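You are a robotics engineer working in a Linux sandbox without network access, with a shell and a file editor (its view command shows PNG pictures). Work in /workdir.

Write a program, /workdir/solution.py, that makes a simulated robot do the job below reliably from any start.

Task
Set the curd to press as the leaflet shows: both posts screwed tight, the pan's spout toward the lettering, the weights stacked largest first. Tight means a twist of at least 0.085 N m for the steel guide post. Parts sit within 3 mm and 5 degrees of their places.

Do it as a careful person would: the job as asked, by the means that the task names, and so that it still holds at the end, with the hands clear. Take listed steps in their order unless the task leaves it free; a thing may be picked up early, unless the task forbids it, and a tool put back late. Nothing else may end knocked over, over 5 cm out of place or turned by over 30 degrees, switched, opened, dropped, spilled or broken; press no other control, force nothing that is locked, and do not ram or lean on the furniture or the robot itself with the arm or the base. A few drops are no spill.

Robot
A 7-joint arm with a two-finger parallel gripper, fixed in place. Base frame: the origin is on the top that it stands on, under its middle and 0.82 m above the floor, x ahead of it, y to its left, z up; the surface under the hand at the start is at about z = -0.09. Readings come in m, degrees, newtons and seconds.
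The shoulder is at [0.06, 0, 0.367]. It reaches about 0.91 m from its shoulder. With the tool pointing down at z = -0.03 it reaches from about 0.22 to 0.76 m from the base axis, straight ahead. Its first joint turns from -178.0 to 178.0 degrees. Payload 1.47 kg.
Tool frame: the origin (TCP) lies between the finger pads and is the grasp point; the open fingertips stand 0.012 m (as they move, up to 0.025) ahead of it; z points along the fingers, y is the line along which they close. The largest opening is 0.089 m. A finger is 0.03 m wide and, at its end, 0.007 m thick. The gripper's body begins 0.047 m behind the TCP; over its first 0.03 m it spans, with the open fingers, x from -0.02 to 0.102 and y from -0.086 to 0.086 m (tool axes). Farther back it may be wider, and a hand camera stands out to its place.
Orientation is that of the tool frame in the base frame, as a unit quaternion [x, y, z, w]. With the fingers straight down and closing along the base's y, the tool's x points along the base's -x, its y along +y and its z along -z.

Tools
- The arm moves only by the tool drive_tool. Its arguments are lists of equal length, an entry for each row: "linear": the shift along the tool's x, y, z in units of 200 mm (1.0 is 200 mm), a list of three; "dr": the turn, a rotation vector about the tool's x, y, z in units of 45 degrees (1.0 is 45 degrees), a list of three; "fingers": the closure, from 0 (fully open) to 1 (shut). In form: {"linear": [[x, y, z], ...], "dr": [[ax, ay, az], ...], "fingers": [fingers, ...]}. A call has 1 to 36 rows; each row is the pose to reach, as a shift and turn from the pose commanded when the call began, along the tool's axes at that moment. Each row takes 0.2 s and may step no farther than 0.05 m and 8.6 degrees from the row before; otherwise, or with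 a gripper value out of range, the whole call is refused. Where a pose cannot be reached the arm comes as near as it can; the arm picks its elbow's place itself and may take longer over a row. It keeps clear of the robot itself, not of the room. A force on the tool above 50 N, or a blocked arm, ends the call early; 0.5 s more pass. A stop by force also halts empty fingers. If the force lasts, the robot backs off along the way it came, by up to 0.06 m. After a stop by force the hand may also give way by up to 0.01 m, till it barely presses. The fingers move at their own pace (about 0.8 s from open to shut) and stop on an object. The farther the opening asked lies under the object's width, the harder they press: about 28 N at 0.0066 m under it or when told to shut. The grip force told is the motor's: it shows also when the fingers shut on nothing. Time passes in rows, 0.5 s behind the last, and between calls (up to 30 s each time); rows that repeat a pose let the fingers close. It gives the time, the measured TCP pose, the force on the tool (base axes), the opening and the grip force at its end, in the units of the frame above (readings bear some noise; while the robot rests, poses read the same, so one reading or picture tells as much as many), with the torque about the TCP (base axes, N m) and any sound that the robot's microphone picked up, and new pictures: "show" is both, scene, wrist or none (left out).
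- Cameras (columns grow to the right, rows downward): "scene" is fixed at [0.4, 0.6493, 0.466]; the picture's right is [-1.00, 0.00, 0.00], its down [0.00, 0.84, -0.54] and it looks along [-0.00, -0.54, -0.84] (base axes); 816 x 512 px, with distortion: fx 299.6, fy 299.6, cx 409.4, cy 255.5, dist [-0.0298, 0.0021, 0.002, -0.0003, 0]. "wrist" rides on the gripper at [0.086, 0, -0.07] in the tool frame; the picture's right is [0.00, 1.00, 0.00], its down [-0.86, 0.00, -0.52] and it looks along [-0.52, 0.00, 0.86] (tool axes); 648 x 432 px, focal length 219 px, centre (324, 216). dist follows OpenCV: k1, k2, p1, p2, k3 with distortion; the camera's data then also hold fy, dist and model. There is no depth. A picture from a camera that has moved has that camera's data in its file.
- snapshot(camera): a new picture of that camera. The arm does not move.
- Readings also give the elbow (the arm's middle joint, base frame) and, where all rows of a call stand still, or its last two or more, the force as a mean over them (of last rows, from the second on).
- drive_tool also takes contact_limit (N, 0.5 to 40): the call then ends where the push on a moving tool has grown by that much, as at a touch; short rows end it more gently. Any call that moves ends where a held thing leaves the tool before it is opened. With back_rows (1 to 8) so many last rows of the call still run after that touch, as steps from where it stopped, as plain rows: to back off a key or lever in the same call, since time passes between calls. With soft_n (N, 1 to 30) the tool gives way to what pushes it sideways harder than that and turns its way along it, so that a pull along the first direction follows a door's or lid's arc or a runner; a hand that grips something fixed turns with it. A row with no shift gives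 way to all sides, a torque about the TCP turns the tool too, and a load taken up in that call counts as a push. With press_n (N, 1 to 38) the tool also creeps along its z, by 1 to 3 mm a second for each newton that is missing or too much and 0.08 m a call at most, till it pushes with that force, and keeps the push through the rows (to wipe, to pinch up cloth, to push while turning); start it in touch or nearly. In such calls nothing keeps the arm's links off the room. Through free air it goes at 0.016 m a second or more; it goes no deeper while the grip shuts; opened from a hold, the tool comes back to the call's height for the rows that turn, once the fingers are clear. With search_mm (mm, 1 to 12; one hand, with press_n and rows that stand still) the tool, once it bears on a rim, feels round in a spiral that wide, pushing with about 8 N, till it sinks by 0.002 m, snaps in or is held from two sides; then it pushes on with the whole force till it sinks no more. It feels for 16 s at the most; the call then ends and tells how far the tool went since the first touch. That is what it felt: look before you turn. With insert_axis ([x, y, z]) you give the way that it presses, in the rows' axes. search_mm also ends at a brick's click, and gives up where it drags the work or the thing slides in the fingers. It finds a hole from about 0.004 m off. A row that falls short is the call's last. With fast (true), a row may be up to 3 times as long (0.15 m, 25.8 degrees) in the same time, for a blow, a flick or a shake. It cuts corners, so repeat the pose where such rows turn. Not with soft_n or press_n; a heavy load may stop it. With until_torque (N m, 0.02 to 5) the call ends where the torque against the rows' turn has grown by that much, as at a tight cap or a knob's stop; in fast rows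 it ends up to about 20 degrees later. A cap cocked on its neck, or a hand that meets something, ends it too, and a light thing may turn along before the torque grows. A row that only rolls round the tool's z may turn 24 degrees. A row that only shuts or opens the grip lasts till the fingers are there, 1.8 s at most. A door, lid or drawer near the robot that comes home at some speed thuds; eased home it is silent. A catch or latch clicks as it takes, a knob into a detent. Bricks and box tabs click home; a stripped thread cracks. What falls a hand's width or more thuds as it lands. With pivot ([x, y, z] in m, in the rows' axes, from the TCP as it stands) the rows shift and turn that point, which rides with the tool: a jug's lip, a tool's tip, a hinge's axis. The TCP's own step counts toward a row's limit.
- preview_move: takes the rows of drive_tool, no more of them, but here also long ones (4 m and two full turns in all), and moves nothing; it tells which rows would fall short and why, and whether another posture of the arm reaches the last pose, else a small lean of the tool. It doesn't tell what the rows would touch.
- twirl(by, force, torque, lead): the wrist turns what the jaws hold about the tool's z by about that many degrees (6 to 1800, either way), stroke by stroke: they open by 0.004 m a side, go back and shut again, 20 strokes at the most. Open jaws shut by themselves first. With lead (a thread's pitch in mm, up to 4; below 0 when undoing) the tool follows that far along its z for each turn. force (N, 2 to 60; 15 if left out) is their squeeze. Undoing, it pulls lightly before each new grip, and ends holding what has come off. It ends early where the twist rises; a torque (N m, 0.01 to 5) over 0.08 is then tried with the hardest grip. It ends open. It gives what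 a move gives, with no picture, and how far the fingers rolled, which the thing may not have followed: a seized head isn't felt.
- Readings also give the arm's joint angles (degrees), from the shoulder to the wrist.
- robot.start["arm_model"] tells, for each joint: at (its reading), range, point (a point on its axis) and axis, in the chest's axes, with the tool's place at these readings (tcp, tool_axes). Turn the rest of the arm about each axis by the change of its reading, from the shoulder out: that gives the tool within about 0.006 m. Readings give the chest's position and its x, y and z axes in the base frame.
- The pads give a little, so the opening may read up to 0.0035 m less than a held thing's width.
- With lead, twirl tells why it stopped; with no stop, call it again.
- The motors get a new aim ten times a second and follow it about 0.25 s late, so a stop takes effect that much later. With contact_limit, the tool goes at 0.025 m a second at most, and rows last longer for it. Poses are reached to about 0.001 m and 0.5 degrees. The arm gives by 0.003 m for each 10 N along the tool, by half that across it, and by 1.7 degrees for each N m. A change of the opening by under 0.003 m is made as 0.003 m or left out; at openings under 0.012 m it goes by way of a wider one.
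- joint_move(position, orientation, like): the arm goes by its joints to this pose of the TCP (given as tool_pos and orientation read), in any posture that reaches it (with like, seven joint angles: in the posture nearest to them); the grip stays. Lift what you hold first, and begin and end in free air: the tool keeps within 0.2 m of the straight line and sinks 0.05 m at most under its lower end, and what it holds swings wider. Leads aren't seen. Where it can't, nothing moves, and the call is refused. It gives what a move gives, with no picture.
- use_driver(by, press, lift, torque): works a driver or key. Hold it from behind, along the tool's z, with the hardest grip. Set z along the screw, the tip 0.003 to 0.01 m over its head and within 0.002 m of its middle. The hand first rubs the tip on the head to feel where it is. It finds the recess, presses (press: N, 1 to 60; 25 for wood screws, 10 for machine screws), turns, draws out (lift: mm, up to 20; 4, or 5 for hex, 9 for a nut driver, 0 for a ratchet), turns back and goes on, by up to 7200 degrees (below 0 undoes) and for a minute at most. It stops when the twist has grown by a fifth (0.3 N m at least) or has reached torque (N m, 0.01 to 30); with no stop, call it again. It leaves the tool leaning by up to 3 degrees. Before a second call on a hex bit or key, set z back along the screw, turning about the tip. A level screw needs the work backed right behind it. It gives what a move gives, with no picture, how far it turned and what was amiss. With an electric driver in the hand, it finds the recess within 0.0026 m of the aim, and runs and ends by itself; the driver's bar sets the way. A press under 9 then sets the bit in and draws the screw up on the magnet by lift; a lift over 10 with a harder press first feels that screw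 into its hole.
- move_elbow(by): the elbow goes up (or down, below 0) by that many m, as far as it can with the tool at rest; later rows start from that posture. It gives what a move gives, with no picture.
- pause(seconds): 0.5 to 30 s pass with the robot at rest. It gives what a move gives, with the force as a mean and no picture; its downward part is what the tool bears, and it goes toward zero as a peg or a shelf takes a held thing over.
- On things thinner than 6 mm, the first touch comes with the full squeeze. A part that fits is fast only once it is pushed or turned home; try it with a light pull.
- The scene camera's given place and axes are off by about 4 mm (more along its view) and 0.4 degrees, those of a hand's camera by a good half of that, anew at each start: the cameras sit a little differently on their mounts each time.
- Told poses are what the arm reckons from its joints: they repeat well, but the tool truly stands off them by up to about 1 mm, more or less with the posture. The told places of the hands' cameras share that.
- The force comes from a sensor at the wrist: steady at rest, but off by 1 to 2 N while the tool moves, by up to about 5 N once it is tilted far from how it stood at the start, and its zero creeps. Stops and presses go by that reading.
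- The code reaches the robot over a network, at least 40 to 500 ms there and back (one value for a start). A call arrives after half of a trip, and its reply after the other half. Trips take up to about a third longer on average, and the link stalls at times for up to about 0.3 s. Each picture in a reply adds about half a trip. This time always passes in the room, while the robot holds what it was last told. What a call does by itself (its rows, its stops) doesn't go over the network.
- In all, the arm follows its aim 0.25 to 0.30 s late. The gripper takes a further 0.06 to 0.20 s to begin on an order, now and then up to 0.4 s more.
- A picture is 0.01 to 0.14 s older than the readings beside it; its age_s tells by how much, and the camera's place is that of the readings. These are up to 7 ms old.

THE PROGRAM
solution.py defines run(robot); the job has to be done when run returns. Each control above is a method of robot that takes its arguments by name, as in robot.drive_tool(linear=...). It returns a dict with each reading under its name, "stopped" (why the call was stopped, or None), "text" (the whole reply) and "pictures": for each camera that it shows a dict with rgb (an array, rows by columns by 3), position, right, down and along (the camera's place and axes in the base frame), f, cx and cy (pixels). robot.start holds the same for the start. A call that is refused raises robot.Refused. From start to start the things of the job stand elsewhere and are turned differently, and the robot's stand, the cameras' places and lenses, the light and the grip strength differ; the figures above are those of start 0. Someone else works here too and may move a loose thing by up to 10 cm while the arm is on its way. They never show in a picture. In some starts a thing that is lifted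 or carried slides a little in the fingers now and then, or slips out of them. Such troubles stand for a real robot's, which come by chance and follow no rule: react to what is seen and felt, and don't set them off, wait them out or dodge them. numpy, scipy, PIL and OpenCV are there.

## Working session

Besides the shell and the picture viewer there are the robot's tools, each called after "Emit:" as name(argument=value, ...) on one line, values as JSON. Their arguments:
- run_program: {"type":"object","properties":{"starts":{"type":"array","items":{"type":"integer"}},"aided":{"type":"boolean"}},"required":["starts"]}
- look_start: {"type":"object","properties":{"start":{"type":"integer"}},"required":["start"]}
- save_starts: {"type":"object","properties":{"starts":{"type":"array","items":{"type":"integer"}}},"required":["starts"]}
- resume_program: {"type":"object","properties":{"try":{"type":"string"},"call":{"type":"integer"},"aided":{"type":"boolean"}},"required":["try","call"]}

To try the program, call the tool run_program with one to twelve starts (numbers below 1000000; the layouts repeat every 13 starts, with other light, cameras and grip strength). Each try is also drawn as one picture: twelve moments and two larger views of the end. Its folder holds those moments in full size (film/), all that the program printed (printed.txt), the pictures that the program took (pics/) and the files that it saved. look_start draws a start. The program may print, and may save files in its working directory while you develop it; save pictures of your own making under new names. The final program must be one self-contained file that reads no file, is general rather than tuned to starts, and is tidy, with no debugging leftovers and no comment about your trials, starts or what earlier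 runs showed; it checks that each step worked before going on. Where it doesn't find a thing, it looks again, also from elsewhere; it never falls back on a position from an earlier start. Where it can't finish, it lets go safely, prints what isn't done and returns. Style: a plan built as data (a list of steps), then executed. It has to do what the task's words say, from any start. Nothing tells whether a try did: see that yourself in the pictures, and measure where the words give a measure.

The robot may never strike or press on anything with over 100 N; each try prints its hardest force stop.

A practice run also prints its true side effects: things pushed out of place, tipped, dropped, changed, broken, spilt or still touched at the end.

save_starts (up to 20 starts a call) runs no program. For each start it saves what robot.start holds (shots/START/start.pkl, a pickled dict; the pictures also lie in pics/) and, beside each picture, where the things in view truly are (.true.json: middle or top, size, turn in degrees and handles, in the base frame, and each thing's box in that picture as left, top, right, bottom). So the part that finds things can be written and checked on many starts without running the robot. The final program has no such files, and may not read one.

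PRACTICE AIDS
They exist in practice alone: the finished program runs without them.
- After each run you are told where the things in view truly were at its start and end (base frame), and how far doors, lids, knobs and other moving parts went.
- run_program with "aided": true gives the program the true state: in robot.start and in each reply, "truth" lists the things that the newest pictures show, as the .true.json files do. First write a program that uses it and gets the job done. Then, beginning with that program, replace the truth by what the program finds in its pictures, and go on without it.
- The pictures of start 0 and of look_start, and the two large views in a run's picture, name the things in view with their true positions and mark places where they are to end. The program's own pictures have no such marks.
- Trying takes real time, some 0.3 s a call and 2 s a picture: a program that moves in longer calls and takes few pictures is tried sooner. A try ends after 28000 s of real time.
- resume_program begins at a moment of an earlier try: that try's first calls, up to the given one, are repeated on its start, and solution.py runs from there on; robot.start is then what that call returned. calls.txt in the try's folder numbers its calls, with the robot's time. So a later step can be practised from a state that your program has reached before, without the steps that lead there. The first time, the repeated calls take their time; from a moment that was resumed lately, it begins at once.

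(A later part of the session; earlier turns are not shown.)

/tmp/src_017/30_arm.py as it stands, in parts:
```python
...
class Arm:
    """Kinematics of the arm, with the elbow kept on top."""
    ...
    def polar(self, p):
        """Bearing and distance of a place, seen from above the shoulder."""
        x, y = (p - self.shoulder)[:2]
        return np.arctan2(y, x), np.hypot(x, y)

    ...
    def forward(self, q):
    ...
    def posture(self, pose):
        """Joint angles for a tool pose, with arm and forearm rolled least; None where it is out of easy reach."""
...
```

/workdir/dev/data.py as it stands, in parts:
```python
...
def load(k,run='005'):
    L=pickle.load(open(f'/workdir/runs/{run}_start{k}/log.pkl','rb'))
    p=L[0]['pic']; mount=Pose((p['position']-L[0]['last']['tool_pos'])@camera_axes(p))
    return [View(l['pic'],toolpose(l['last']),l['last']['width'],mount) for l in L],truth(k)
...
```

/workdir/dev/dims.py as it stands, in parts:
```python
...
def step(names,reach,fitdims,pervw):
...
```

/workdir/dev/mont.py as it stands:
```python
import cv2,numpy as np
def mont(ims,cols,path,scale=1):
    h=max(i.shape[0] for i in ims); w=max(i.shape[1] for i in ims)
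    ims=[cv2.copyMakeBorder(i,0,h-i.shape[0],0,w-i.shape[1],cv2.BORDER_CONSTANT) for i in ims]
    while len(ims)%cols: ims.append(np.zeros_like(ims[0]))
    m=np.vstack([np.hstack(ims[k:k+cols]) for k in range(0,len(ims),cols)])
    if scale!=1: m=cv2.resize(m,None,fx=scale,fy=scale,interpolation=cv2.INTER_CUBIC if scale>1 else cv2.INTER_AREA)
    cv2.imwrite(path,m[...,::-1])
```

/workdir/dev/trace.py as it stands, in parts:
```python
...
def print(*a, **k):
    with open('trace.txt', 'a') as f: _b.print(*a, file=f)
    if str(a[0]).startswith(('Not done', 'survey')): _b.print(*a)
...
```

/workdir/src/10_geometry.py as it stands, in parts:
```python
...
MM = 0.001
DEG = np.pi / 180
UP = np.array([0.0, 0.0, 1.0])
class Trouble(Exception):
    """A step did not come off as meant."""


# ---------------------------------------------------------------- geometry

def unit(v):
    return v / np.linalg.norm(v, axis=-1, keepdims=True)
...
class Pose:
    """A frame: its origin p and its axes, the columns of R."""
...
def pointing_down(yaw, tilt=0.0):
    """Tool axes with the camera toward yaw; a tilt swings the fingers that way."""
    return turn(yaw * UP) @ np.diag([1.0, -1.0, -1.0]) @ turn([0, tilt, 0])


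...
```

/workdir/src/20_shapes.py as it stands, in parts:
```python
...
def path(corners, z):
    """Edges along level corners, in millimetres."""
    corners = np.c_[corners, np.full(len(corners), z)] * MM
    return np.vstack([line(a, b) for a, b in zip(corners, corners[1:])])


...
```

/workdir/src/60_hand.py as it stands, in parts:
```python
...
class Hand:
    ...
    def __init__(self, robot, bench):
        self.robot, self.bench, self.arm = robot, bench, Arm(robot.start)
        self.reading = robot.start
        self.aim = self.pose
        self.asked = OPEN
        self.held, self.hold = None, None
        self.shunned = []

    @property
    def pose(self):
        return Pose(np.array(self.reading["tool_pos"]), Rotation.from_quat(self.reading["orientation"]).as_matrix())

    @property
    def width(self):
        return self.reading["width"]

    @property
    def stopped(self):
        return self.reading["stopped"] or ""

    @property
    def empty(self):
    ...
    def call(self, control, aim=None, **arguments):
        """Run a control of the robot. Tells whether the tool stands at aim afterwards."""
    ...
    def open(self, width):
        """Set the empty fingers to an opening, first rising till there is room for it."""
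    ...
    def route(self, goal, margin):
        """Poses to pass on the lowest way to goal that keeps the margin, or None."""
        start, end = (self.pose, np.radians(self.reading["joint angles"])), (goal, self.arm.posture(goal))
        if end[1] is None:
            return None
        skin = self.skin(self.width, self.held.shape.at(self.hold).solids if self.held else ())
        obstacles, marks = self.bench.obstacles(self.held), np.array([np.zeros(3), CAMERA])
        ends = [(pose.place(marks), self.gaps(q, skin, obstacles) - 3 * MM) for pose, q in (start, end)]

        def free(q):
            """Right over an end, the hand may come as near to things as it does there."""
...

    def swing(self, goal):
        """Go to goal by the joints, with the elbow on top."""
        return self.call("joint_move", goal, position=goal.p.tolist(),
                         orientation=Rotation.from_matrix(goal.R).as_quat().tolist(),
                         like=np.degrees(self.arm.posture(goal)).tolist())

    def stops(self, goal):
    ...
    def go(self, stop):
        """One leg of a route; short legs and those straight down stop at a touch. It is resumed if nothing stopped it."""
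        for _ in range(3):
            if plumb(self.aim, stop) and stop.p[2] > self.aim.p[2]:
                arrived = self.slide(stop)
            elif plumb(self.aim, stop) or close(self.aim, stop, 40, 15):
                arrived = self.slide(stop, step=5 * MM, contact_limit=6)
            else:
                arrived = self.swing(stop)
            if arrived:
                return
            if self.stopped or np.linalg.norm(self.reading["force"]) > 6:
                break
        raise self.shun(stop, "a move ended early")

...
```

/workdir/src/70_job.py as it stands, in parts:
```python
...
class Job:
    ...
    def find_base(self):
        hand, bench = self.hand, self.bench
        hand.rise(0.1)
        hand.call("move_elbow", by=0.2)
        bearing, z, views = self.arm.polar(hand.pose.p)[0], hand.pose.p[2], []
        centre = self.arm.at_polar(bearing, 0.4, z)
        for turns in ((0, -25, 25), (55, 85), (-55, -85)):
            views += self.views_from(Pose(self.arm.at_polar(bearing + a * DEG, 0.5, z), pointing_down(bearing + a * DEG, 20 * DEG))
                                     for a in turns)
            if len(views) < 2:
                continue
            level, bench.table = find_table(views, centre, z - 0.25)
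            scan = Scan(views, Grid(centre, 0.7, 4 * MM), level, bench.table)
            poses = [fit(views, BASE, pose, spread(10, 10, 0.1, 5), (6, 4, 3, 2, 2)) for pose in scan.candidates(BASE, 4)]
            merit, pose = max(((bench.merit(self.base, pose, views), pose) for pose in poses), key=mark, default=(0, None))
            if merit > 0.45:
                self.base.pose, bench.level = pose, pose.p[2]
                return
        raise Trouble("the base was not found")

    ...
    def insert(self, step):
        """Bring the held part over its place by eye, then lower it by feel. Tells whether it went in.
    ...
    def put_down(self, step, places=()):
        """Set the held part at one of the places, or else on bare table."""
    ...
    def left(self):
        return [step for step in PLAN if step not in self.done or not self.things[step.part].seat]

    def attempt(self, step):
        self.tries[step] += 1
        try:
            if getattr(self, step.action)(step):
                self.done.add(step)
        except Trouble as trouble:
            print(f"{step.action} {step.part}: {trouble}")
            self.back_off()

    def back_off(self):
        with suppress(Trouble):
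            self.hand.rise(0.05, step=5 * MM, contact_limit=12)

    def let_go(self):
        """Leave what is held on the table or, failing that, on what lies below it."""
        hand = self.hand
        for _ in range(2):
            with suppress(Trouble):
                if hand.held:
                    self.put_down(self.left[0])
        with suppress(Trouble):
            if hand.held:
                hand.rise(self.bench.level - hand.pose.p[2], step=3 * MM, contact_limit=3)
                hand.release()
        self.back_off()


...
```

```bash
cd /workdir && ls runs | tail -20; cat dev/trace.py; cat dev/sum.sh; tail -30 solution.py; for r in runs/019_* runs/020_*; do echo == $r; head -30 $r/trace.txt | cut -c1-220; done
```

```text
017_start44
017_start45
017_start46
017_start47
017_start48
018_start37
018_start40
018_start48
018_start49
018_start50
018_start51
018_start52
018_start53
018_start54
018_start55
018_start56
018_start57
020_start12
020_start14
020_start54


# ---- dev tracing
import pickle, time as _time, sys as _sys
np.set_printoptions(precision=1, suppress=True, linewidth=200)
_LOG = []
_NAMES = {'base': 'cheese press base', 'pan': 'blue whey pan', 'curd': 'wrapped curd', 'hoop': 'perforated cheese hoop', 'follower': 'wooden follower', 'bar': 'pressing bar',
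          'large weight': 'large iron weight', 'medium weight': 'medium iron weight', 'small weight': 'small iron weight', 'first post': 'steel guide post', 'second post': 'steel guide post'}
_TRUTH = [[]]
def _err(thing, pose):
    c = [t for t in _TRUTH[0] if t['name'] == _NAMES.get(thing.name)]
    if not c: return ''
    h = thing.shape.edges[:, 2].max()
    mid = pose.place([0, -0.013 if thing.name == 'pan' else 0, h / 2])
    t = min(c, key=lambda t: np.linalg.norm(mid - t['centre']))
    s = f" err {(mid - t['centre']) / MM} lean {pose.lean / DEG:.1f}/{t['tilt']}"
    return s + (f" yaw {(pose.yaw / DEG - t['yaw'] + 180) % 360 - 180:.1f}" if thing.shape.symmetry else '')
def _where():
    f, out = _sys._getframe(2), []
    while f:
        if isinstance(f.f_locals.get('self'), Job) and f.f_code.co_name[0] not in '<_': out.append(f.f_code.co_name)
        f = f.f_back
    return '/'.join(out[:2][::-1])
_call = Hand.call
def _traced_call(self, control, aim=None, **a):
    try: ok = _call(self, control, aim, **a)
    except Trouble as e: print(f'   TROUBLE in {control} {_where()}: {e}'); raise
    r = self.reading
    miss = (self.pose.p - aim.p) / MM if aim else ''
    stop = (r['stopped'] or '')[:90]
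    print(f"   {r['time']:6.1f} {control[:5]} {_where()} p {self.pose.p / MM} miss {miss} F {r['force']} w {r['width'] / MM:.1f} g {r['grasp_force']}",
          '' if ok else 'NOT OK ' + (stop.replace('the force on the tool changed by as much as was asked; the commanded pose now lies', 'FORCE')[:70] or 'short'), f"rolled {r['fingers rolled']} Tz {r['ft_torque'][2]}" if control == 'twirl' else '', r.get('sound') or '', flush=True)
    extra = [k for k in r if k not in _KNOWN and not k.startswith('stopped')]
    if extra: print('      keys', {k: r[k] for k in extra})
    return ok
_KNOWN = {'stopped', 'text', 'time', 'tool_pos', 'orientation', 'force', 'ft_torque', 'width', 'grasp_force', 'joint angles', 'elbow', "joints allow a turn about the tool's z of", 'chest position', 'chest axes', 'pictures', 'truth', 'mean force', 'fingers rolled', 'strokes'}
Hand.call = _traced_call
def _look(self):
    reply = self.robot.snapshot(camera='wrist'); picture = reply['pictures']['wrist']; _new = reply.get('truth', []); _TRUTH[0] = _new + [t for t in _TRUTH[0] if 'overview' in _where() and t['name'] not in [n['name'] for n in _new]]
    b = self.bench
    _LOG.append(dict(where=_where(), time=self.reading['time'], jpg=cv2.imencode('.png', picture['rgb'])[1], pic={k: v for k, v in picture.items() if k != 'rgb'}, tool=(self.pose.p, self.pose.R), width=self.width,
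                     mount=(b.mount.p, b.mount.R), level=b.level, table=b.table, held=self.held and self.held.name, hold=self.held and (self.hold.p.copy(), self.hold.R), truth=_TRUTH[0],
                     lost={n: t.lost for n, t in b.things.items() if t.lost is not None}, things={n: (t.pose.p, t.pose.R, t.seat and (t.seat.p, t.seat.R)) for n, t in b.things.items() if t.pose}))
    with open('log.pkl', 'ab') as f: pickle.dump(_LOG[-1], f)
    _LOG[-1] = None
    print(f'   view {len(_LOG) - 1}')
    return View(picture, self.pose, self.width, b.mount)
Hand.look = _look
def _after(cls, name, report):
    inner = getattr(cls, name)
    def _outer(self, *a, **k):
        t0 = _time.process_time(); out = inner(self, *a, **k)
        try: text = report(self, out, *a, **k)
        except Exception as e: text = f'report failed {e!r}'
        if text is not None: print(f'  {name}: {text} [{_time.process_time() - t0:.1f}s]', flush=True)
        return out
    setattr(cls, name, _outer)
_after(Job, 'calibrate', lambda s, o, v: f"{len(v)} views mount {s.bench.mount.p / MM} {turn_of(s.bench.mount.R) / DEG * 10} level {s.bench.level / MM:.1f}" + _err(s.base, s.base.pose))
_after(Bench, 'search', lambda s, o, things, views, *a: '; '.join(f"{t.name} " + ('MISSING' if t in o else f"{s.merit(t, t.pose, views):.2f}" + (_err(t, t.pose) if len(things) == 1 else '')) for t in things))
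_after(Bench, 'seek', lambda s, o, t, v, *a: f"{t.name} {len(v)} views {o[0]:.2f} at {o[1].p / MM} leeway {o[2][4] / DEG:.0f}" + _err(t, o[1]))
_after(Job, 'sight', lambda s, o, t, v: f"{t.name} {o} {s.bench.merit(t, t.pose, v):.2f}" + _err(t, t.pose) if t.shape is POST else None)
_after(Bench, 'in_fingers', lambda s, o, t, h, v, w: f"{t.name} {o[0]:.2f} hold {o[1].p / MM} {o[1].R[:2, 2] / DEG}" + _err(t, v.tool @ o[1]) + ('' if close(o[1], h, 4, 3) else ' SLID'))
_after(Bench, 'follow_press', lambda s, o, v, st, h=(): 'NOT SEEN' if not o else f"{agreement(v, s.press().at(o), s.table, h)[0]:.2f}" + _err(s.base, o))
_after(Job, 'choose_grasp', lambda s, o, st: (lambda t: f"{t.name} r {s.arm.polar(t.pose.p)[1]:.3f} tilt {o.lean / DEG:.0f} at {o.p / MM} yaw {wrap((t.pose @ o).yaw - s.arm.polar(t.pose.p)[0]) / DEG:.0f}")(s.things[st.part]))
_after(Job, 'lower', lambda s, o, z, *a: f"{o} above {((s.hand.pose @ s.hand.hold).p[2] - z) / MM:.1f}")
_after(Job, 'seated', lambda s, o, st, v: (lambda t: f"{t.name} {o} " + (f"seat {t.seat.p / MM - (st.x, 0, st.z)} {agreement(v, t.form, s.bench.table, s.bench.solids(t))[0]:.2f}" if o else '') + _err(t, t.pose))(s.things[st.part]))
_after(Job, 'attempt', lambda s, o, st: f"{st.action} {st.part} try {s.tries[st]} {'done' if st in s.done else 'NOT DONE'} t={s.hand.reading['time']:.0f}")
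_after(Hand, 'route', lambda s, o, g, m: None if o or m > 0.01 else f'NONE margin {m}')
_lettering = lettering
def lettering(view, base, side):
    m = _lettering(view, base, side); print('  lettering', side, m and round(float(m), 3)); return m
import builtins as _b
def print(*a, **k):
    with open('trace.txt', 'a') as f: _b.print(*a, file=f)
    if str(a[0]).startswith(('Not done', 'survey')): _b.print(*a)
_run = run
def run(robot):
    try: _run(robot)
    except Exception:
        import traceback; print(traceback.format_exc()); _b.print('CRASH', traceback.format_exc()[-300:])
#!/bin/bash
# sum.sh RUNPREFIX : notable events
for d in /workdir/runs/$1*; do echo "== $(basename $d)"; grep -E "SLID|TROUBLE|NOT DONE|NOT SEEN|seek|MISSING|seated: .* False|lower: False|^place|^tighten|NONE|Error|INJECT|[^l].* short $" $d/trace.txt | grep -v "leaflet MISSING" | sed 's/ \[[0-9.]*s\]$//; s/  */ /g' | cut -c1-${2:-150} | uniq | head -${3:-14}; done
_after(Bench, 'in_fingers', lambda s, o, t, h, v, w: f"{t.name} {o[0]:.2f} hold {o[1].p / MM} {o[1].R[:2, 2] / DEG}" + _err(t, v.tool @ o[1]) + ('' if close(o[1], h, 4, 3) else ' SLID'))
_after(Bench, 'follow_press', lambda s, o, v, st, h=(): 'NOT SEEN' if not o else f"{agreement(v, s.press().at(o), s.table, h)[0]:.2f}" + _err(s.base, o))
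_after(Job, 'choose_grasp', lambda s, o, st: (lambda t: f"{t.name} r {s.arm.polar(t.pose.p)[1]:.3f} tilt {o.lean / DEG:.0f} at {o.p / MM} yaw {wrap((t.pose @ o).yaw - s.arm.polar(t.pose.p)[0]) / DEG:.0f}")(s.things[st.part]))
_after(Job, 'lower', lambda s, o, z, *a: f"{o} above {((s.hand.pose @ s.hand.hold).p[2] - z) / MM:.1f}")
_after(Job, 'seated', lambda s, o, st, v: (lambda t: f"{t.name} {o} " + (f"seat {t.seat.p / MM - (st.x, 0, st.z)} {agreement(v, t.form, s.bench.table, s.bench.solids(t))[0]:.2f}" if o else '') + _err(t, t.pose))(s.things[st.part]))
_after(Job, 'attempt', lambda s, o, st: f"{st.action} {st.part} try {s.tries[st]} {'done' if st in s.done else 'NOT DONE'} t={s.hand.reading['time']:.0f}")
_after(Hand, 'route', lambda s, o, g, m: None if o or m > 0.01 else f'NONE margin {m}')
_lettering = lettering
def lettering(view, base, side):
    m = _lettering(view, base, side); print('  lettering', side, m and round(float(m), 3)); return m
import builtins as _b
def print(*a, **k):
    with open('trace.txt', 'a') as f: _b.print(*a, file=f)
    if str(a[0]).startswith(('Not done', 'survey')): _b.print(*a)
_run = run
def run(robot):
    try: _run(robot)
    except Exception:
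        import traceback; print(traceback.format_exc()); _b.print('CRASH', traceback.format_exc()[-300:])
def run(robot):
    job=Job(robot); h=job.hand
    _b.print(h.reading['joint angles'])
    try: job.find_base()
    finally: _b.print(open('trace.txt').read()[:1500])
_c2=Hand.call
def _c3(self,control,aim=None,**a):
    ok=_c2(self,control,aim,**a)
    if control=='move_elbow': print(self.reading['joint angles'],self.reading['text'][:200])
    return ok
Hand.call=_c3
== runs/019_*
== runs/020_start12
      2.0 drive find_base p [ 443.3 -132.4  457.1] miss [-0.7 -0.7  0.2] F [-0.4, 0.1, -0.4] w 88.9 g 0.1   
      3.9 move_ find_base p [ 444.2 -132.4  456.3] miss  F [0.0, 0.0, 0.0] w 88.9 g 0.2 NOT OK short  
      keys {'out of reach, approached as far as the arm can': 'row 1'}
[-42.6, -14.7, 20.2, 110.0, 5.0, 83.9, 156.4] time: 3.9
tool_pos: [0.4442, -0.1324, 0.4563]
orientation: [0.0, 1.0, 0.0, 0.0]
force: [0.0, 0.0, 0.0]
ft_torque: [0.0, -0.01, 0.0]
width: 0.0889
grasp_force: 0.2
joint angles: [-42.6, -14.7, 20.2, 11
      7.8 joint find_base/views_from p [ 533.1 -162.5  456.1] miss [ 0.3  0.4 -0.2] F [0.4, 0.0, -0.1] w 88.9 g 0.1   
   view 0
      9.3 joint find_base/views_from p [ 419.2 -348.6  456.1] miss [-0.5 -1.1 -0.2] F [0.3, -0.1, -0.2] w 88.9 g 0.1   
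   view 1
     12.1 joint find_base/views_from p [558.   50.5 456.2] miss [ 0.6 -1.6 -0.1] F [-0.1, 0.3, -0.3] w 88.9 g 0.0   
   view 2
== runs/020_start14
      2.1 drive find_base p [393.5 123.2 309.4] miss [0.2 0.  0.1] F [-0.3, 0.0, -0.2] w 88.7 g 0.1   
      3.4 move_ find_base p [393.5 123.  309.1] miss  F [0.0, -0.1, -0.2] w 88.7 g 0.1 NOT OK short  
      keys {'out of reach, approached as far as the arm can': 'row 1'}
[53.5, -24.5, -30.4, 140.6, -13.8, 61.6, -147.9] time: 3.4
tool_pos: [0.3935, 0.123, 0.3091]
orientation: [0.0, 1.0, 0.0, 0.0]
force: [0.0, -0.1, -0.2]
ft_torque: [0.02, 0.01, 0.0]
width: 0.0887
grasp_force: 0.1
joint angles: [53.5, -24.5, -30.4, 14
      7.4 joint find_base/views_from p [528.9 172.6 309.4] miss [-0.2 -0.3  0.3] F [-0.2, -0.2, 0.1] w 88.7 g 0.0   
   view 0
     10.4 joint find_base/views_from p [558.3 -40.4 308.7] miss [ 0.1  1.1 -0.4] F [-0.1, -0.3, 0.2] w 88.7 g 0.0   
   view 1
     13.8 joint find_base/views_from p [412.7 354.5 308.9] miss [ 0.6 -0.5 -0.2] F [0.2, -0.2, -0.1] w 88.7 g 0.1   
   view 2
== runs/020_start54
      2.2 drive find_base p [476.8 -51.1 357.5] miss [-0.5  0.4  0.3] F [0.1, -0.2, 0.1] w 88.7 g 0.0   
      3.8 move_ find_base p [477.1 -51.  357.4] miss  F [-0.2, 0.2, 0.1] w 88.7 g 0.2 NOT OK short  
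      keys {'out of reach, approached as far as the arm can': 'row 1'}
[-127.0, 18.9, 126.3, 122.7, -16.2, 69.5, -173.4] time: 3.8
tool_pos: [0.4771, -0.051, 0.3574]
orientation: [0.0, 1.0, 0.0, 0.0]
force: [-0.2, 0.2, 0.1]
ft_torque: [-0.02, -0.02, -0.01]
width: 0.0887
grasp_force: 0.2
joint angles: [-127.0, 18.9, 126.
      7.5 joint find_base/views_from p [515.2 -54.  458. ] miss [ 0.1 -0.5  0.6] F [0.0, 0.3, 0.3] w 88.7 g 0.1   
     10.3 joint find_base/views_from p [556.2 -60.4 457.7] miss [-0.3  0.3  0.3] F [-0.2, 0.5, 0.1] w 88.7 g 0.0   
     15.4 drive find_base/views_from p [556.6 -60.8 356.7] miss [ 0.1 -0.1 -0.7] F [-0.1, 0.1, 0.1] w 88.7 g 0.1   
   view 0
     17.7 joint find_base/views_from p [ 483.9 -265.1  357. ] miss [-0.5 -0.3 -0.4] F [0.1, 0.3, 0.2] w 88.7 g 0.0   
   view 1
     21.1 joint find_base/views_from p [536.  153.8 357.3] miss [ 0.4 -0.9 -0.1] F [-0.2, 0.3, 0.5] w 88.7 g 0.0   
   view 2head: cannot open 'runs/019_*/trace.txt' for reading: No such file or directory
```

```bash
cd /workdir && cat py.sh; cat dev/logs.py; cat > dev/t_first.py <<'EOF'
import glob, pickle, os
np.set_printoptions(precision=1, suppress=True, linewidth=200)
rows=[]
for d in sorted(glob.glob('shots/*'), key=lambda s:int(os.path.basename(s))):
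    st=pickle.load(open(d+'/start.pkl','rb'))
    q=np.array(st['joint angles'])
    arm=Arm(st)
    p=Pose(np.array(st['tool_pos']), Rotation.from_quat(st['orientation']).as_matrix())
    mine=arm.posture(p)
    print(os.path.basename(d), q, np.array(st['tool_pos'])*1000, None if mine is None else mine/DEG, np.array(st['elbow'])*1000)
EOF
./py.sh dev/t_first.py
```

```text
#!/bin/bash
f=$1; shift; cd /workdir; cat src/[0-9][0-9]_*.py dev/logs.py $f > /tmp/t_$$.py && python3 /tmp/t_$$.py "$@"; rm /tmp/t_$$.py
import pickle,sys,glob,time
sys.path.insert(0,'/workdir/dev')
from mont import mont
np.set_printoptions(precision=2,suppress=True,linewidth=190)
def readlog(run):
    L=[]
    with open(glob.glob(f'/workdir/runs/{run}')[0]+'/log.pkl','rb') as f:
        while True:
            try: L.append(pickle.load(f))
            except EOFError: return L
def view(l,mount=None): return View(dict(l['pic'],rgb=cv2.imdecode(l['jpg'],1)),Pose(*l['tool']),l['width'],mount or Pose(*l['mount']))
TH=make_things()
NAMES={'base':'cheese press base','pan':'blue whey pan','curd':'wrapped curd','hoop':'perforated cheese hoop','follower':'wooden follower','bar':'pressing bar','large weight':'large iron weight','medium weight':'medium iron weight','small weight':'small iron weight','first post':'steel guide post','second post':'steel guide post'}
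def truepose(l,name,near=None):
    c=[t for t in l['truth'] if t['name']==NAMES[name]]
    if not c: return None
    t=min(c,key=lambda t:np.linalg.norm(np.array(t['centre'])-near)) if near is not None else c[0]
    P=upright(np.array(t['centre'])-TH[name].shape.edges[:,2].max()/2*UP,t['yaw']*DEG)
    return P@Pose(np.array([0,0.013,0])) if name=='pan' else P
def draw(v,forms,centre=None,size=160,out=400,text=''):
    im=v.image
    if centre is None: A=np.array([[1.,0,0],[0,1,0]]); wh=(648,432)
    else: c=v.project(centre); s=out/size; A=np.array([[s,0,out/2-s*c[0]],[0,s,out/2-s*c[1]]]); wh=(out,out)
    im=cv2.warpAffine(im,A,wh,flags=cv2.INTER_CUBIC).clip(0,255).astype(np.uint8)
    for f,col in zip(forms,[(255,0,0),(0,255,0),(0,255,255)]+[(255,0,255)]*30):
        for x in v.project(v.edges_of(f)[:,:3])@A[:,:2].T+A[:,2]: cv2.circle(im,tuple(np.round(x).astype(int)),1,col,-1)
    cv2.putText(im,text,(3,14),0,0.45,(255,255,0)); return im
def benchof(l):
    B=Bench.__new__(Bench); B.mount=Pose(*l['mount']); B.level=l['level']; B.table=l['table']; B.relief=None; B.things=make_things(); B.base=B.things['base']; B.rack=B.things['rack']
    for n,(p,R,s) in l['things'].items(): B.things[n].pose=Pose(p,R); B.things[n].seat=s and Pose(*s)
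    return B
class _Robot:
    start=pickle.load(open('/workdir/shots/0/start.pkl','rb'))
def jobof(L,i,relief=True):
    """A Job as it stood at view i (no robot)."""
    l=L[i]; J=Job(_Robot); B=benchof(l); J.bench=J.hand.bench=B; J.things=B.things; J.base=B.base; H=J.hand
    P=Pose(*l['tool']); q=J.arm.posture(P)
    H.reading=dict(tool_pos=P.p,orientation=Rotation.from_matrix(P.R).as_quat(),width=l['width'],stopped=None,grasp_force=20,**{'joint angles':np.degrees(q) if q is not None else None}); H.aim=P
    if l['held']: H.held=B.things[l['held']]; H.hold=Pose(*l['hold'])
    for n,p in l.get('lost',{}).items(): B.things[n].lost=p
    if relief:
        k=[j for j,m in enumerate(L) if 'reach_for' in m['where']][0]; B0=benchof(L[k])
        V=[view(m,B.mount) for m in L[:k] if 'study' not in m['where'] and 'close' not in m['where'] and 'find_base' not in m['where']]
        B.relief=Relief(V,Grid(B0.base.pose.p,0.7,6*MM),B.level,B.table,B0.solids(*B0.all_of(LEAFLET)))
        B.first_views=[v.without(s for t in B0.things.values() if t.grip for s in t.form.solids) for v in V]
    return J
0 [ -61.    37.9   83.9  120.4  -43.4   62.9 -135.3] [522.4 111.3 242.1] [  13.5    7.1   -0.   123.2   -0.    49.7 -166.4] [ 195.  -136.1  595.1]
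1 [  47.4  -17.4   -8.9  148.9   -3.6   48.4 -138.8] [331.3 215.6 245.4] [  38.5  -17.2   -0.   149.     0.    48.2 -141.5] [ 40.  -34.1 662. ]
2 [  3.3   6.3 -22.4 121.7   3.   52.5 159.1] [ 511.9 -152.2  259.1] [-18.6   5.8   0.  121.7   0.   52.4 161.4] [141.  -15.  652.9]
3 [-53.  -15.4   4.6 152.    1.7  43.3 130. ] [ 285.6 -255.1  220.8] [-48.5 -15.4   0.  152.1  -0.1  43.2 131.5] [ 47.   25.1 663. ]
4 [  55.2   -6.7    5.7  135.6    0.8   51.2 -119.6] [258.5 357.6 262.7] [  61.    -6.6    0.   135.6   -0.1   51.2 -118.9] [ 65.9  16.9 663.9]
5 [ -81.2   43.2   86.4  120.2  -48.3   66.1 -151.7] [531.8 -49.3 240.5] None [ 143.  -192.   578.1]
6 [-48.3 -10.8  24.8 133.1   5.4  56.9 153.1] [ 435.7 -156.   294.3] [-22.6  -9.7   0.  133.1  -0.   56.6 157.5] [ 71.1  21.  663.9]
7 [ 81.7  13.    7.  124.   -2.3  43.1 -89.8] [ 72.1 483.5 197.1] [ 88.6  12.9   0.  124.    0.   43.  -91.4] [ 70.  116.1 641. ]
8 [-25.7  12.2 -15.2 124.2   4.6  44.  136. ] [ 425.2 -312.8  203.2] [-40.6  11.8  -0.  124.3  -0.   43.9 139.4] [155.  -61.1 643.1]
9 [  66.4   -3.4    6.   143.5    0.5   39.9 -107.9] [178.4 371.6 202.2] [  72.3   -3.3   -0.   143.5   -0.    39.9 -107.4] [ 68.9  33.9 663. ]
10 [ 79.9   4.    5.7 122.2  -0.5  53.9 -94.1] [ 96.2 469.8 269.9] [ 85.6   4.    0.  122.1   0.   53.9 -94.4] [ 67.  72. 656.]
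11 [ 85.2   2.5   5.8 135.4  -0.4  42.  -88.8] [ 53.2 428.5 208.5] [ 90.9   2.5   0.  135.5  -0.   41.9 -89.1] [ 60.   65.  657.2]
12 [-105.3  -48.5   65.   122.5   42.9   84.9  124.8] [ 444.  -131.7  356.9] [-18.9 -13.2   0.  125.9  -0.   67.3 161. ] [160.  185.  578.2]
13 [  40.7   -2.3    6.2  134.2    0.3   48.1 -133.3] [349.3 309.6 243.5] [  46.9   -2.2    0.   134.2    0.    48.  -133.1] [ 87.1  30.8 661.9]
14 [  65.6  -15.3  -46.2  149.5  -16.4   42.3 -147.3] [393.3 123.2 209.3] [  20.3  -10.7    0.   149.9   -0.    40.8 -159.7] [ 76.8 -54.1 659. ]
15 [  40.1    6.8    6.7  131.3   -1.2   42.  -132.4] [367.9 327.2 202.2] [  46.7    6.7    0.   131.3    0.    42.  -133.3] [122.1  60.1 651.8]
16 [-33.8   2.4  -8.8 137.    0.7  40.6 136.9] [ 371.1 -285.5  201.2] [-42.5   2.4  -0.  137.   -0.   40.6 137.4] [109.1 -42.  658. ]
17 [  46.2  -11.4    6.   148.9    1.6   42.4 -129.2] [280.3 282.1 217. ] [  52.   -11.3    0.   149.    -0.2   42.4 -127.7] [ 52.1  -1.1 665.1]
18 [  20.8   35.3   18.    97.2  -13.5   49.7 -135.5] [538.5 347.6 166.7] [  36.    33.9   -0.    97.4   -0.    48.7 -144. ] [249.9  90.2 577. ]
19 [-59.6 -28.3   5.9 146.4   3.2  61.8 124.1] [ 253.4 -257.7  308.8] [-53.1 -28.1   0.  146.5  -0.   61.6 126.9] [ 18.   83.1 650.1]
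20 [  70.7   -4.     5.8  141.1    0.6   42.8 -104. ] [153.2 386.9 217.7] [  76.5   -3.9    0.   141.1   -0.    42.8 -103.5] [ 66.   31.8 663. ]
21 [ 12.5   5.9 -23.7 122.    3.   52.6 167.1] [526.8 -87.6 260.1] [-10.7   5.4   0.  122.1   0.   52.5 169.4] [140.9  -4.  654.2]
22 [  62.3   18.4    6.5  120.3   -2.9   41.4 -109.2] [243.4 468.1 176.5] [  68.5   18.3    0.1  120.3    0.2   41.3 -111.4] [121.  128.2 629. ]
23 [ 79.3  17.8   8.5 124.6  -4.2  37.9 -89.3] [ 79.5 485.7 160.8] [ 87.7  17.6   0.  124.5   0.   37.9 -92.3] [ 78.1 137.8 630.1]
24 [  45.5   -2.5    5.7  136.     0.4   46.6 -129. ] [320.8 325.6 235.8] [  51.3   -2.5    0.   135.9    0.1   46.6 -128.8] [ 84.   32.  661.8]
25 [-50.1 -11.8  25.4 131.5   5.8  59.3 151.7] [ 433.4 -161.7  308.3] [-23.4 -10.7  -0.  131.6   0.   59.  156.5] [ 69.  25. 664.]
54 [ -97.3   42.3   99.7  130.5  -46.2   66.8 -152. ] [477.3 -51.5 257.2] None [  86.8 -195.9  589.9]
58 [-46.9 -19.1   4.8 142.1   1.9  57.  136.6] [ 327.8 -239.5  292.9] [-41.8 -19.1  -0.  142.    0.   57.  138.1] [ 31.   37.1 661. ]
59 [ 86.5 -14.5   6.  148.    2.1  46.4 -89.1] [ 44.1 355.1 236.9] [ 92.6 -14.4   0.  148.   -0.   46.4 -87.4] [ 53.  -22.  664.2]
60 [-49.3 -10.1   5.3 148.9   1.5  41.  135. ] [ 319.2 -250.7  210.8] [-44.1 -10.   -0.  148.9   0.1  41.  136.1] [ 63.8   3.1 665.1]
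61 [ 84.1  11.7   6.7 132.3  -2.4  36.  -87.6] [ 53.8 451.2 165.7] [ 90.8  11.6  -0.  132.3  -0.   36.  -89.3] [ 64.9 109.9 642.9]
62 [  49.7   -9.4    5.9  141.3    1.3   48.  -125.2] [278.2 319.2 246.4] [  55.6   -9.3    0.   141.3    0.    48.  -124.2] [ 57.9   5.7 664.9]
63 [ -75.9   42.1   84.3  120.9  -47.9   64.1 -147.6] [533.6 -12.8 230.6] None [ 159.  -180.9  581.2]
64 [  89.9  -39.9  -63.7  128.7  -36.6   75.  -136.5] [445.5  87.3 331.5] [  12.7  -14.2    0.   131.1   -0.    63.2 -167.3] [ 107.  -170.2  607.2]
65 [ -57.6   31.3   63.1  124.7  -39.2   47.1 -149.3] [533.7  25.4 169.5] None [ 192.  -120.7  605. ]
66 [  49.1   -3.     6.2  151.7    0.6   31.3 -125.3] [264.4 293.4 163.2] [  55.2   -3.     0.   151.7   -0.2   31.3 -124.7] [ 80.   30.9 661.7]
67 [  50.     5.9    5.5  123.    -0.7   51.1 -124.1] [329.1 389.8 251.6] [  55.4    6.    -0.   122.9   -0.    51.1 -124.6] [109.2  66.  652.8]
68 [ -50.4   27.6   63.5  124.5  -34.1   47.7 -145.2] [527.1  86.4 186.3] [  10.5   12.7   -0.   126.4   -0.    40.7 -169.5] [195.9 -89.9 616. ]
69 [ -59.8   29.3   79.1  124.2  -35.7   55.7 -140.1] [511.4 111.7 228.4] [  14.     6.8   -0.1  126.1   -0.2   47.4 -165.9] [ 181.  -106.   617.9]
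70 [   7.7   36.4   26.    97.8  -19.8   50.3 -137.9] [571.3 290.7 165.9] [  29.6   33.4    0.    98.3    0.    48.3 -150.4] [267.   51.  574.9]
71 [  76.   -47.3  -59.7  135.4  -40.7   77.1 -142.5] [422.4  15.2 319.1] None [  55.9 -203.1  585.1]
72 [  69.9  -15.9  -45.   152.   -17.4   40.6 -140.6] [369.4 152.7 200.9] [  26.3  -11.6    0.   152.5   -0.1   39.  -153.6] [ 79.9 -54.  658.9]
73 [ -77.8   44.2   87.4  119.9  -48.9   67.4 -147.4] [533.2 -18.7 243.5] None [ 155.  -189.9  575.1]
74 [  48.7  -17.     7.4  145.5    2.8   51.4 -125.9] [258.2 297.2 262.6] [  56.3  -16.8    0.   145.5   -0.    51.3 -123.7] [ 30.9 -22.  662. ]
75 [  71.5  -13.5    6.2  146.5    2.    47.  -103.8] [137.1 353.8 240.1] [  77.7  -13.4    0.   146.5   -0.    46.9 -102.3] [ 48.9 -15.1 664. ]
76 [ 77.   14.1   5.3 126.4  -2.1  39.6 -96.3] [124.3 471.9 177.5] [ 82.2  14.    0.  126.4   0.   39.5 -97.8] [ 82.9 119.9 639. ]
77 [  72.6  -41.7  -44.1  136.1  -27.9   77.9 -137.1] [380.4  95.1 360.1] [  16.4  -27.8   -0.2  137.8    0.4   70.  -164. ] [  45.  -170.   610.9]
78 [  98.1  -50.3  -74.8  131.9  -50.6   73.9 -130.3] [457.   73.5 270.4] [  10.5   -8.4   -0.   136.    -0.    52.4 -169.5] [ 141.  -207.   564.9]
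80 [  96.1  -43.9  -89.9  120.   -48.    68.9 -152. ] [526.8 -53.2 256.7] None [ 134.1 -196.   578. ]
83 [  72.    -0.1    5.2  143.5    0.    36.6 -102.7] [146.9 384.7 184.4] [  77.2   -0.1   -0.   143.6   -0.    36.6 -102.8] [ 70.9  50.9 659.9]
84 [  88.4  -38.5  -65.2  125.2  -35.6   76.4 -141.4] [462.2  62.3 343.1] None [ 103.1 -167.1  610.1]
90 [-27.5   2.6  -8.9 125.4   0.5  52.  143.2] [ 430.5 -271.9  261.3] [-36.3   2.5   0.  125.4   0.1  52.  143.5] [114.  -37.2 657. ]
91 [ 77.2   7.6   5.8 129.6  -1.1  42.9 -96.2] [115.6 453.2 205.7] [ 83.    7.6   0.  129.6   0.   42.9 -97. ] [ 74.9  88.8 650.9]
93 [ -16.3   19.6   36.4  126.5  -18.5   38.8 -147. ] [507.3 160.9 162. ] [  19.7   15.7    0.   127.1    0.1   37.  -160.4] [201.2  -9.  628.9]
96 [ 86.9 -10.1   5.8 150.7   1.6  39.4 -88.6] [ 44.  353.5 202.2] [ 92.6 -10.   -0.  150.7   0.   39.4 -87.4] [ 55.1   1.  664.9]
97 [ 19.2   5.6 -35.7 121.7   4.1  53.8 161.1] [ 516.  -128.7  267.8] [-15.8   4.6   0.  121.7   0.   53.7 164.1] [137.1  -6.  654.1]
103 [-52.3 -16.1  17.8 143.4   6.2  52.  140.9] [ 364.2 -204.9  265.9] [-34.  -15.3  -0.  143.5   0.1  51.6 145.8] [ 52.  36. 662.]
104 [ -70.9   30.8   86.1  122.8  -35.9   60.2 -145.7] [519.6  64.  254.9] None [ 160.1 -127.   617. ]
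106 [  53.5   14.8    6.2  127.9   -2.6   37.5 -118.4] [297.5 406.6 165.5] [  59.7   14.7    0.   127.9    0.    37.4 -120.3] [129.8 103.9 636.9]
109 [ -64.9   34.6   73.   123.4  -42.4   53.7 -146.8] [533.7  25.9 196.3] None [ 181.  -141.1  599.9]
110 [  0.1   6.3 -20.5 121.5   2.7  52.7 158. ] [ 508.8 -162.   259.6] [-19.9   5.9  -0.  121.6  -0.   52.5 160. ] [141.2 -17.9 653. ]
116 [-62.8  -2.7   1.3 132.9   0.1  49.8 118.4] [ 263.8 -374.8  253.4] [-61.5  -2.6  -0.  132.9  -0.   49.7 118.4] [ 79.1 -34.  662. ]
117 [  99.1  -45.5  -74.9  132.3  -46.9   70.4 -130.2] [453.6  93.  270.3] [  13.3   -8.3    0.   135.9   -0.    52.4 -166.7] [ 142.1 -189.1  582. ]
119 [  72.2  -11.2    6.3  139.6    1.5   51.5 -102.7] [136.5 379.9 265.9] [  78.6  -11.2    0.   139.7   -0.1   51.4 -101.4] [ 53.   -3.8 665. ]
122 [  54.1  -10.4    7.2  138.5    1.7   51.8 -119.9] [247.9 344.5 266.8] [  61.4  -10.2   -0.   138.5    0.1   51.7 -118.7] [ 54.    2.9 664.9]
123 [-52.6   0.3   0.6 117.5   0.   62.2 127.9] [ 348.8 -369.6  321.1] [-52.    0.3  -0.  117.6  -0.   62.1 127.9] [ 92.9 -43.  660.1]
129 [-73.  -16.3   5.  134.7   1.6  61.6 111. ] [ 206.  -353.6  321.1] [-67.5 -16.2   0.  134.7  -0.1  61.5 112.4] [ 55.   32.3 662.8]
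```

```bash
cd /workdir && cat > /tmp/e1.py <<'EOF'
import sys; sys.path.insert(0,'/workdir/dev'); from ed import sub
sub('60_hand.py','''    def swing(self, goal):
        """Go to goal by the joints, with the elbow on top."""
        return self.call("joint_move", goal, position=goal.p.tolist(),
                         orientation=Rotation.from_matrix(goal.R).as_quat().tolist(),
                         like=np.degrees(self.arm.posture(goal)).tolist())
''','''    def swing(self, goal, q):
        """Go to goal by the joints, in the posture nearest to q."""
        return self.call("joint_move", goal, position=goal.p.tolist(), like=np.degrees(q).tolist(),
                         orientation=Rotation.from_matrix(goal.R).as_quat().tolist())

    def unroll(self):
        """Bring an elbow that stands out to the side on top, in short swings about the place of the tool."""
        p, rolled = self.pose.p, self.joints
        on_top = self.arm.posture(Pose(p, pointing_down(self.arm.polar(p)[0])))
        for q in np.linspace(rolled, on_top, 1 + int(abs(rolled[2]) / (25 * DEG)))[1:] if on_top is not None else ():
            self.swing(Pose(p, pointing_down(self.arm.forward(q)[0].yaw)), q)
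''')
sub('60_hand.py','''arrived = self.swing(stop)''','''arrived = self.swing(stop, self.arm.posture(stop))''')
sub('60_hand.py','''(self.pose, np.radians(self.reading["joint angles"]))''','''(self.pose, self.joints)''')
sub('60_hand.py','''    @property
    def width(self):''','''    @property
    def joints(self):
        return np.radians(self.reading["joint angles"])

    @property
    def width(self):''')
sub('70_job.py','''        hand.call("move_elbow", by=0.2)
''','''        with suppress(Trouble):
            hand.unroll()
''')
EOF
python3 /tmp/e1.py && cat > dev/t_unroll.py <<'EOF'
import glob, pickle, os
np.set_printoptions(precision=0, suppress=True, linewidth=200)
for d in sorted(glob.glob('shots/*'), key=lambda s:int(os.path.basename(s))):
    st=pickle.load(open(d+'/start.pkl','rb'))
    q=np.radians(st['joint angles']); arm=Arm(st)
    if abs(q[2])<25*DEG: continue
    p=np.array(st['tool_pos'])+0.1*UP
    top=arm.posture(Pose(p,pointing_down(arm.polar(p)[0])))
    Q=np.linspace(q,top,1+int(abs(q[2])/(25*DEG)))[1:]
    print(os.path.basename(d), q/DEG, [( (arm.forward(x)[0].p-p)/MM, round(arm.forward(x)[0].lean/DEG), round(arm.forward(x)[0].yaw/DEG)) for x in Q])
EOF
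./py.sh dev/t_unroll.py | sed 's/array//g' | cut -c1-220
```

```text
0 [ -61.   38.   84.  120.  -43.   63. -135.] [(([ -27.,  -11., -147.]), 14, 127), (([ -16.,  -19., -103.]), 13, 70), (([-0., -0.,  0.]), 0, 14)]
5 [ -81.   43.   86.  120.  -48.   66. -152.] [(([ -36.,    3., -158.]), 16, 121), (([ -28.,  -11., -113.]), 16, 58), (([-0.,  0.,  0.]), 0, -6)]
12 [-105.  -48.   65.  123.   43.   85.  125.] [(([-17.,  38.,  27.]), 8, -96), (([-0.,  0., -0.]), 0, -19)]
14 [  66.  -15.  -46.  150.  -16.   42. -147.] [(([-0., -0., -0.]), 0, 20)]
25 [-50. -12.  25. 132.   6.  59. 152.] [(([ 0., -0., -0.]), 0, -23)]
54 [ -97.   42.  100.  130.  -46.   67. -152.] [(([ -46.,    2., -180.]), 21, 120), (([ -33.,  -19., -130.]), 20, 57), (([-0.,  0.,  0.]), 0, -7)]
63 [ -76.   42.   84.  121.  -48.   64. -148.] [(([ -36.,   -2., -154.]), 15, 122), (([ -26.,  -14., -109.]), 15, 61), (([-0.,  0.,  0.]), 0, -2)]
64 [  90.  -40.  -64.  129.  -37.   75. -136.] [(([ -6., -27.,   2.]), 6, 93), (([ 0.,  0., -0.]), 0, 13)]
65 [ -58.   31.   63.  125.  -39.   47. -149.] [(([-17., -18., -94.]), 9, 92), (([-0., -0., -0.]), 0, 3)]
68 [ -50.   28.   64.  124.  -34.   48. -145.] [(([-11., -19., -91.]), 8, 96), (([-0., -0.,  0.]), 0, 10)]
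69 [ -60.   29.   79.  124.  -36.   56. -140.] [(([ -17.,  -15., -127.]), 11, 126), (([ -9., -19., -84.]), 10, 69), (([-0., -0.,  0.]), 0, 14)]
70 [   8.   36.   26.   98.  -20.   50. -138.] [(([-0., -0., -0.]), 0, 30)]
71 [  76.  -47.  -60.  135.  -41.   77. -142.] [(([-12., -28.,  -1.]), 5, 88), (([-0., -0., -0.]), 0, 2)]
72 [  70.  -16.  -45.  152.  -17.   41. -141.] [(([ 0.,  0., -0.]), 0, 26)]
73 [ -78.   44.   87.  120.  -49.   67. -147.] [(([ -38.,    2., -161.]), 16, 122), (([ -28.,  -12., -116.]), 16, 60), (([-0.,  0.,  0.]), 0, -2)]
77 [  73.  -42.  -44.  136.  -28.   78. -137.] [(([-0., -0., -0.]), 0, 17)]
78 [  98.  -50.  -75.  132.  -51.   74. -130.] [(([ -8., -39.,  39.]), 9, 92), (([ 0.,  0., -0.]), 0, 10)]
80 [  96.  -44.  -90.  120.  -48.   69. -152.] [(([-11., -43.,  56.]), 12, 113), (([-16., -23.,  81.]), 13, 53), (([-0.,  0.,  0.]), 0, -7)]
84 [  88.  -38.  -65.  125.  -36.   76. -141.] [(([-10., -26.,   6.]), 6, 91), (([-0., -0., -0.]), 0, 9)]
93 [ -16.   20.   36.  126.  -18.   39. -147.] [(([-0., -0., -0.]), 0, 20)]
97 [ 19.   6. -36. 122.   4.  54. 161.] [(([-0.,  0.,  0.]), 0, -16)]
104 [ -71.   31.   86.  123.  -36.   60. -146.] [(([ -19.,  -11., -139.]), 12, 124), (([-11., -17., -94.]), 12, 65), (([-0., -0.,  0.]), 0, 8)]
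109 [ -65.   35.   73.  123.  -42.   54. -147.] [(([ -24.,  -18., -112.]), 12, 93), (([-0., -0.,  0.]), 0, 3)]
117 [  99.  -46.  -75.  132.  -47.   70. -130.] [(([ -2., -35.,  29.]), 8, 93), (([ 0.,  0., -0.]), 0, 13)]
```

```bash
cd /workdir && cat > /tmp/e2.py <<'EOF'
import sys; sys.path.insert(0,'/workdir/dev'); from ed import sub
sub('70_job.py','''        except Trouble as trouble:
            print(f"{step.action} {step.part}: {trouble}")''','''        except FAILURES as trouble:
            print(f"{step.action} {step.part}: {trouble}")''')
sub('70_job.py','''        for _ in range(2):
            with suppress(Trouble):
                if hand.held:
                    self.put_down(self.left[0])''','''        for _ in range(2):
            with suppress(*FAILURES):
                if hand.held:
                    self.put_down(self.left[0])''')
sub('70_job.py','''    except Trouble as trouble:
        print(f"survey: {trouble}")''','''    except FAILURES as trouble:
        print(f"survey: {trouble}")''')
sub('10_geometry.py','''    """A step did not come off as meant."""
''','''    """A step did not come off as meant."""


# A picture that shows too little to fit a shape to fails a step as well.
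FAILURES = (Trouble, ValueError)
''')
EOF
python3 /tmp/e2.py && ./build.sh trace && tail -5 solution.py
```

```text
_run = run
def run(robot):
    try: _run(robot)
    except Exception:
        import traceback; print(traceback.format_exc()); _b.print('CRASH', traceback.format_exc()[-300:])
```

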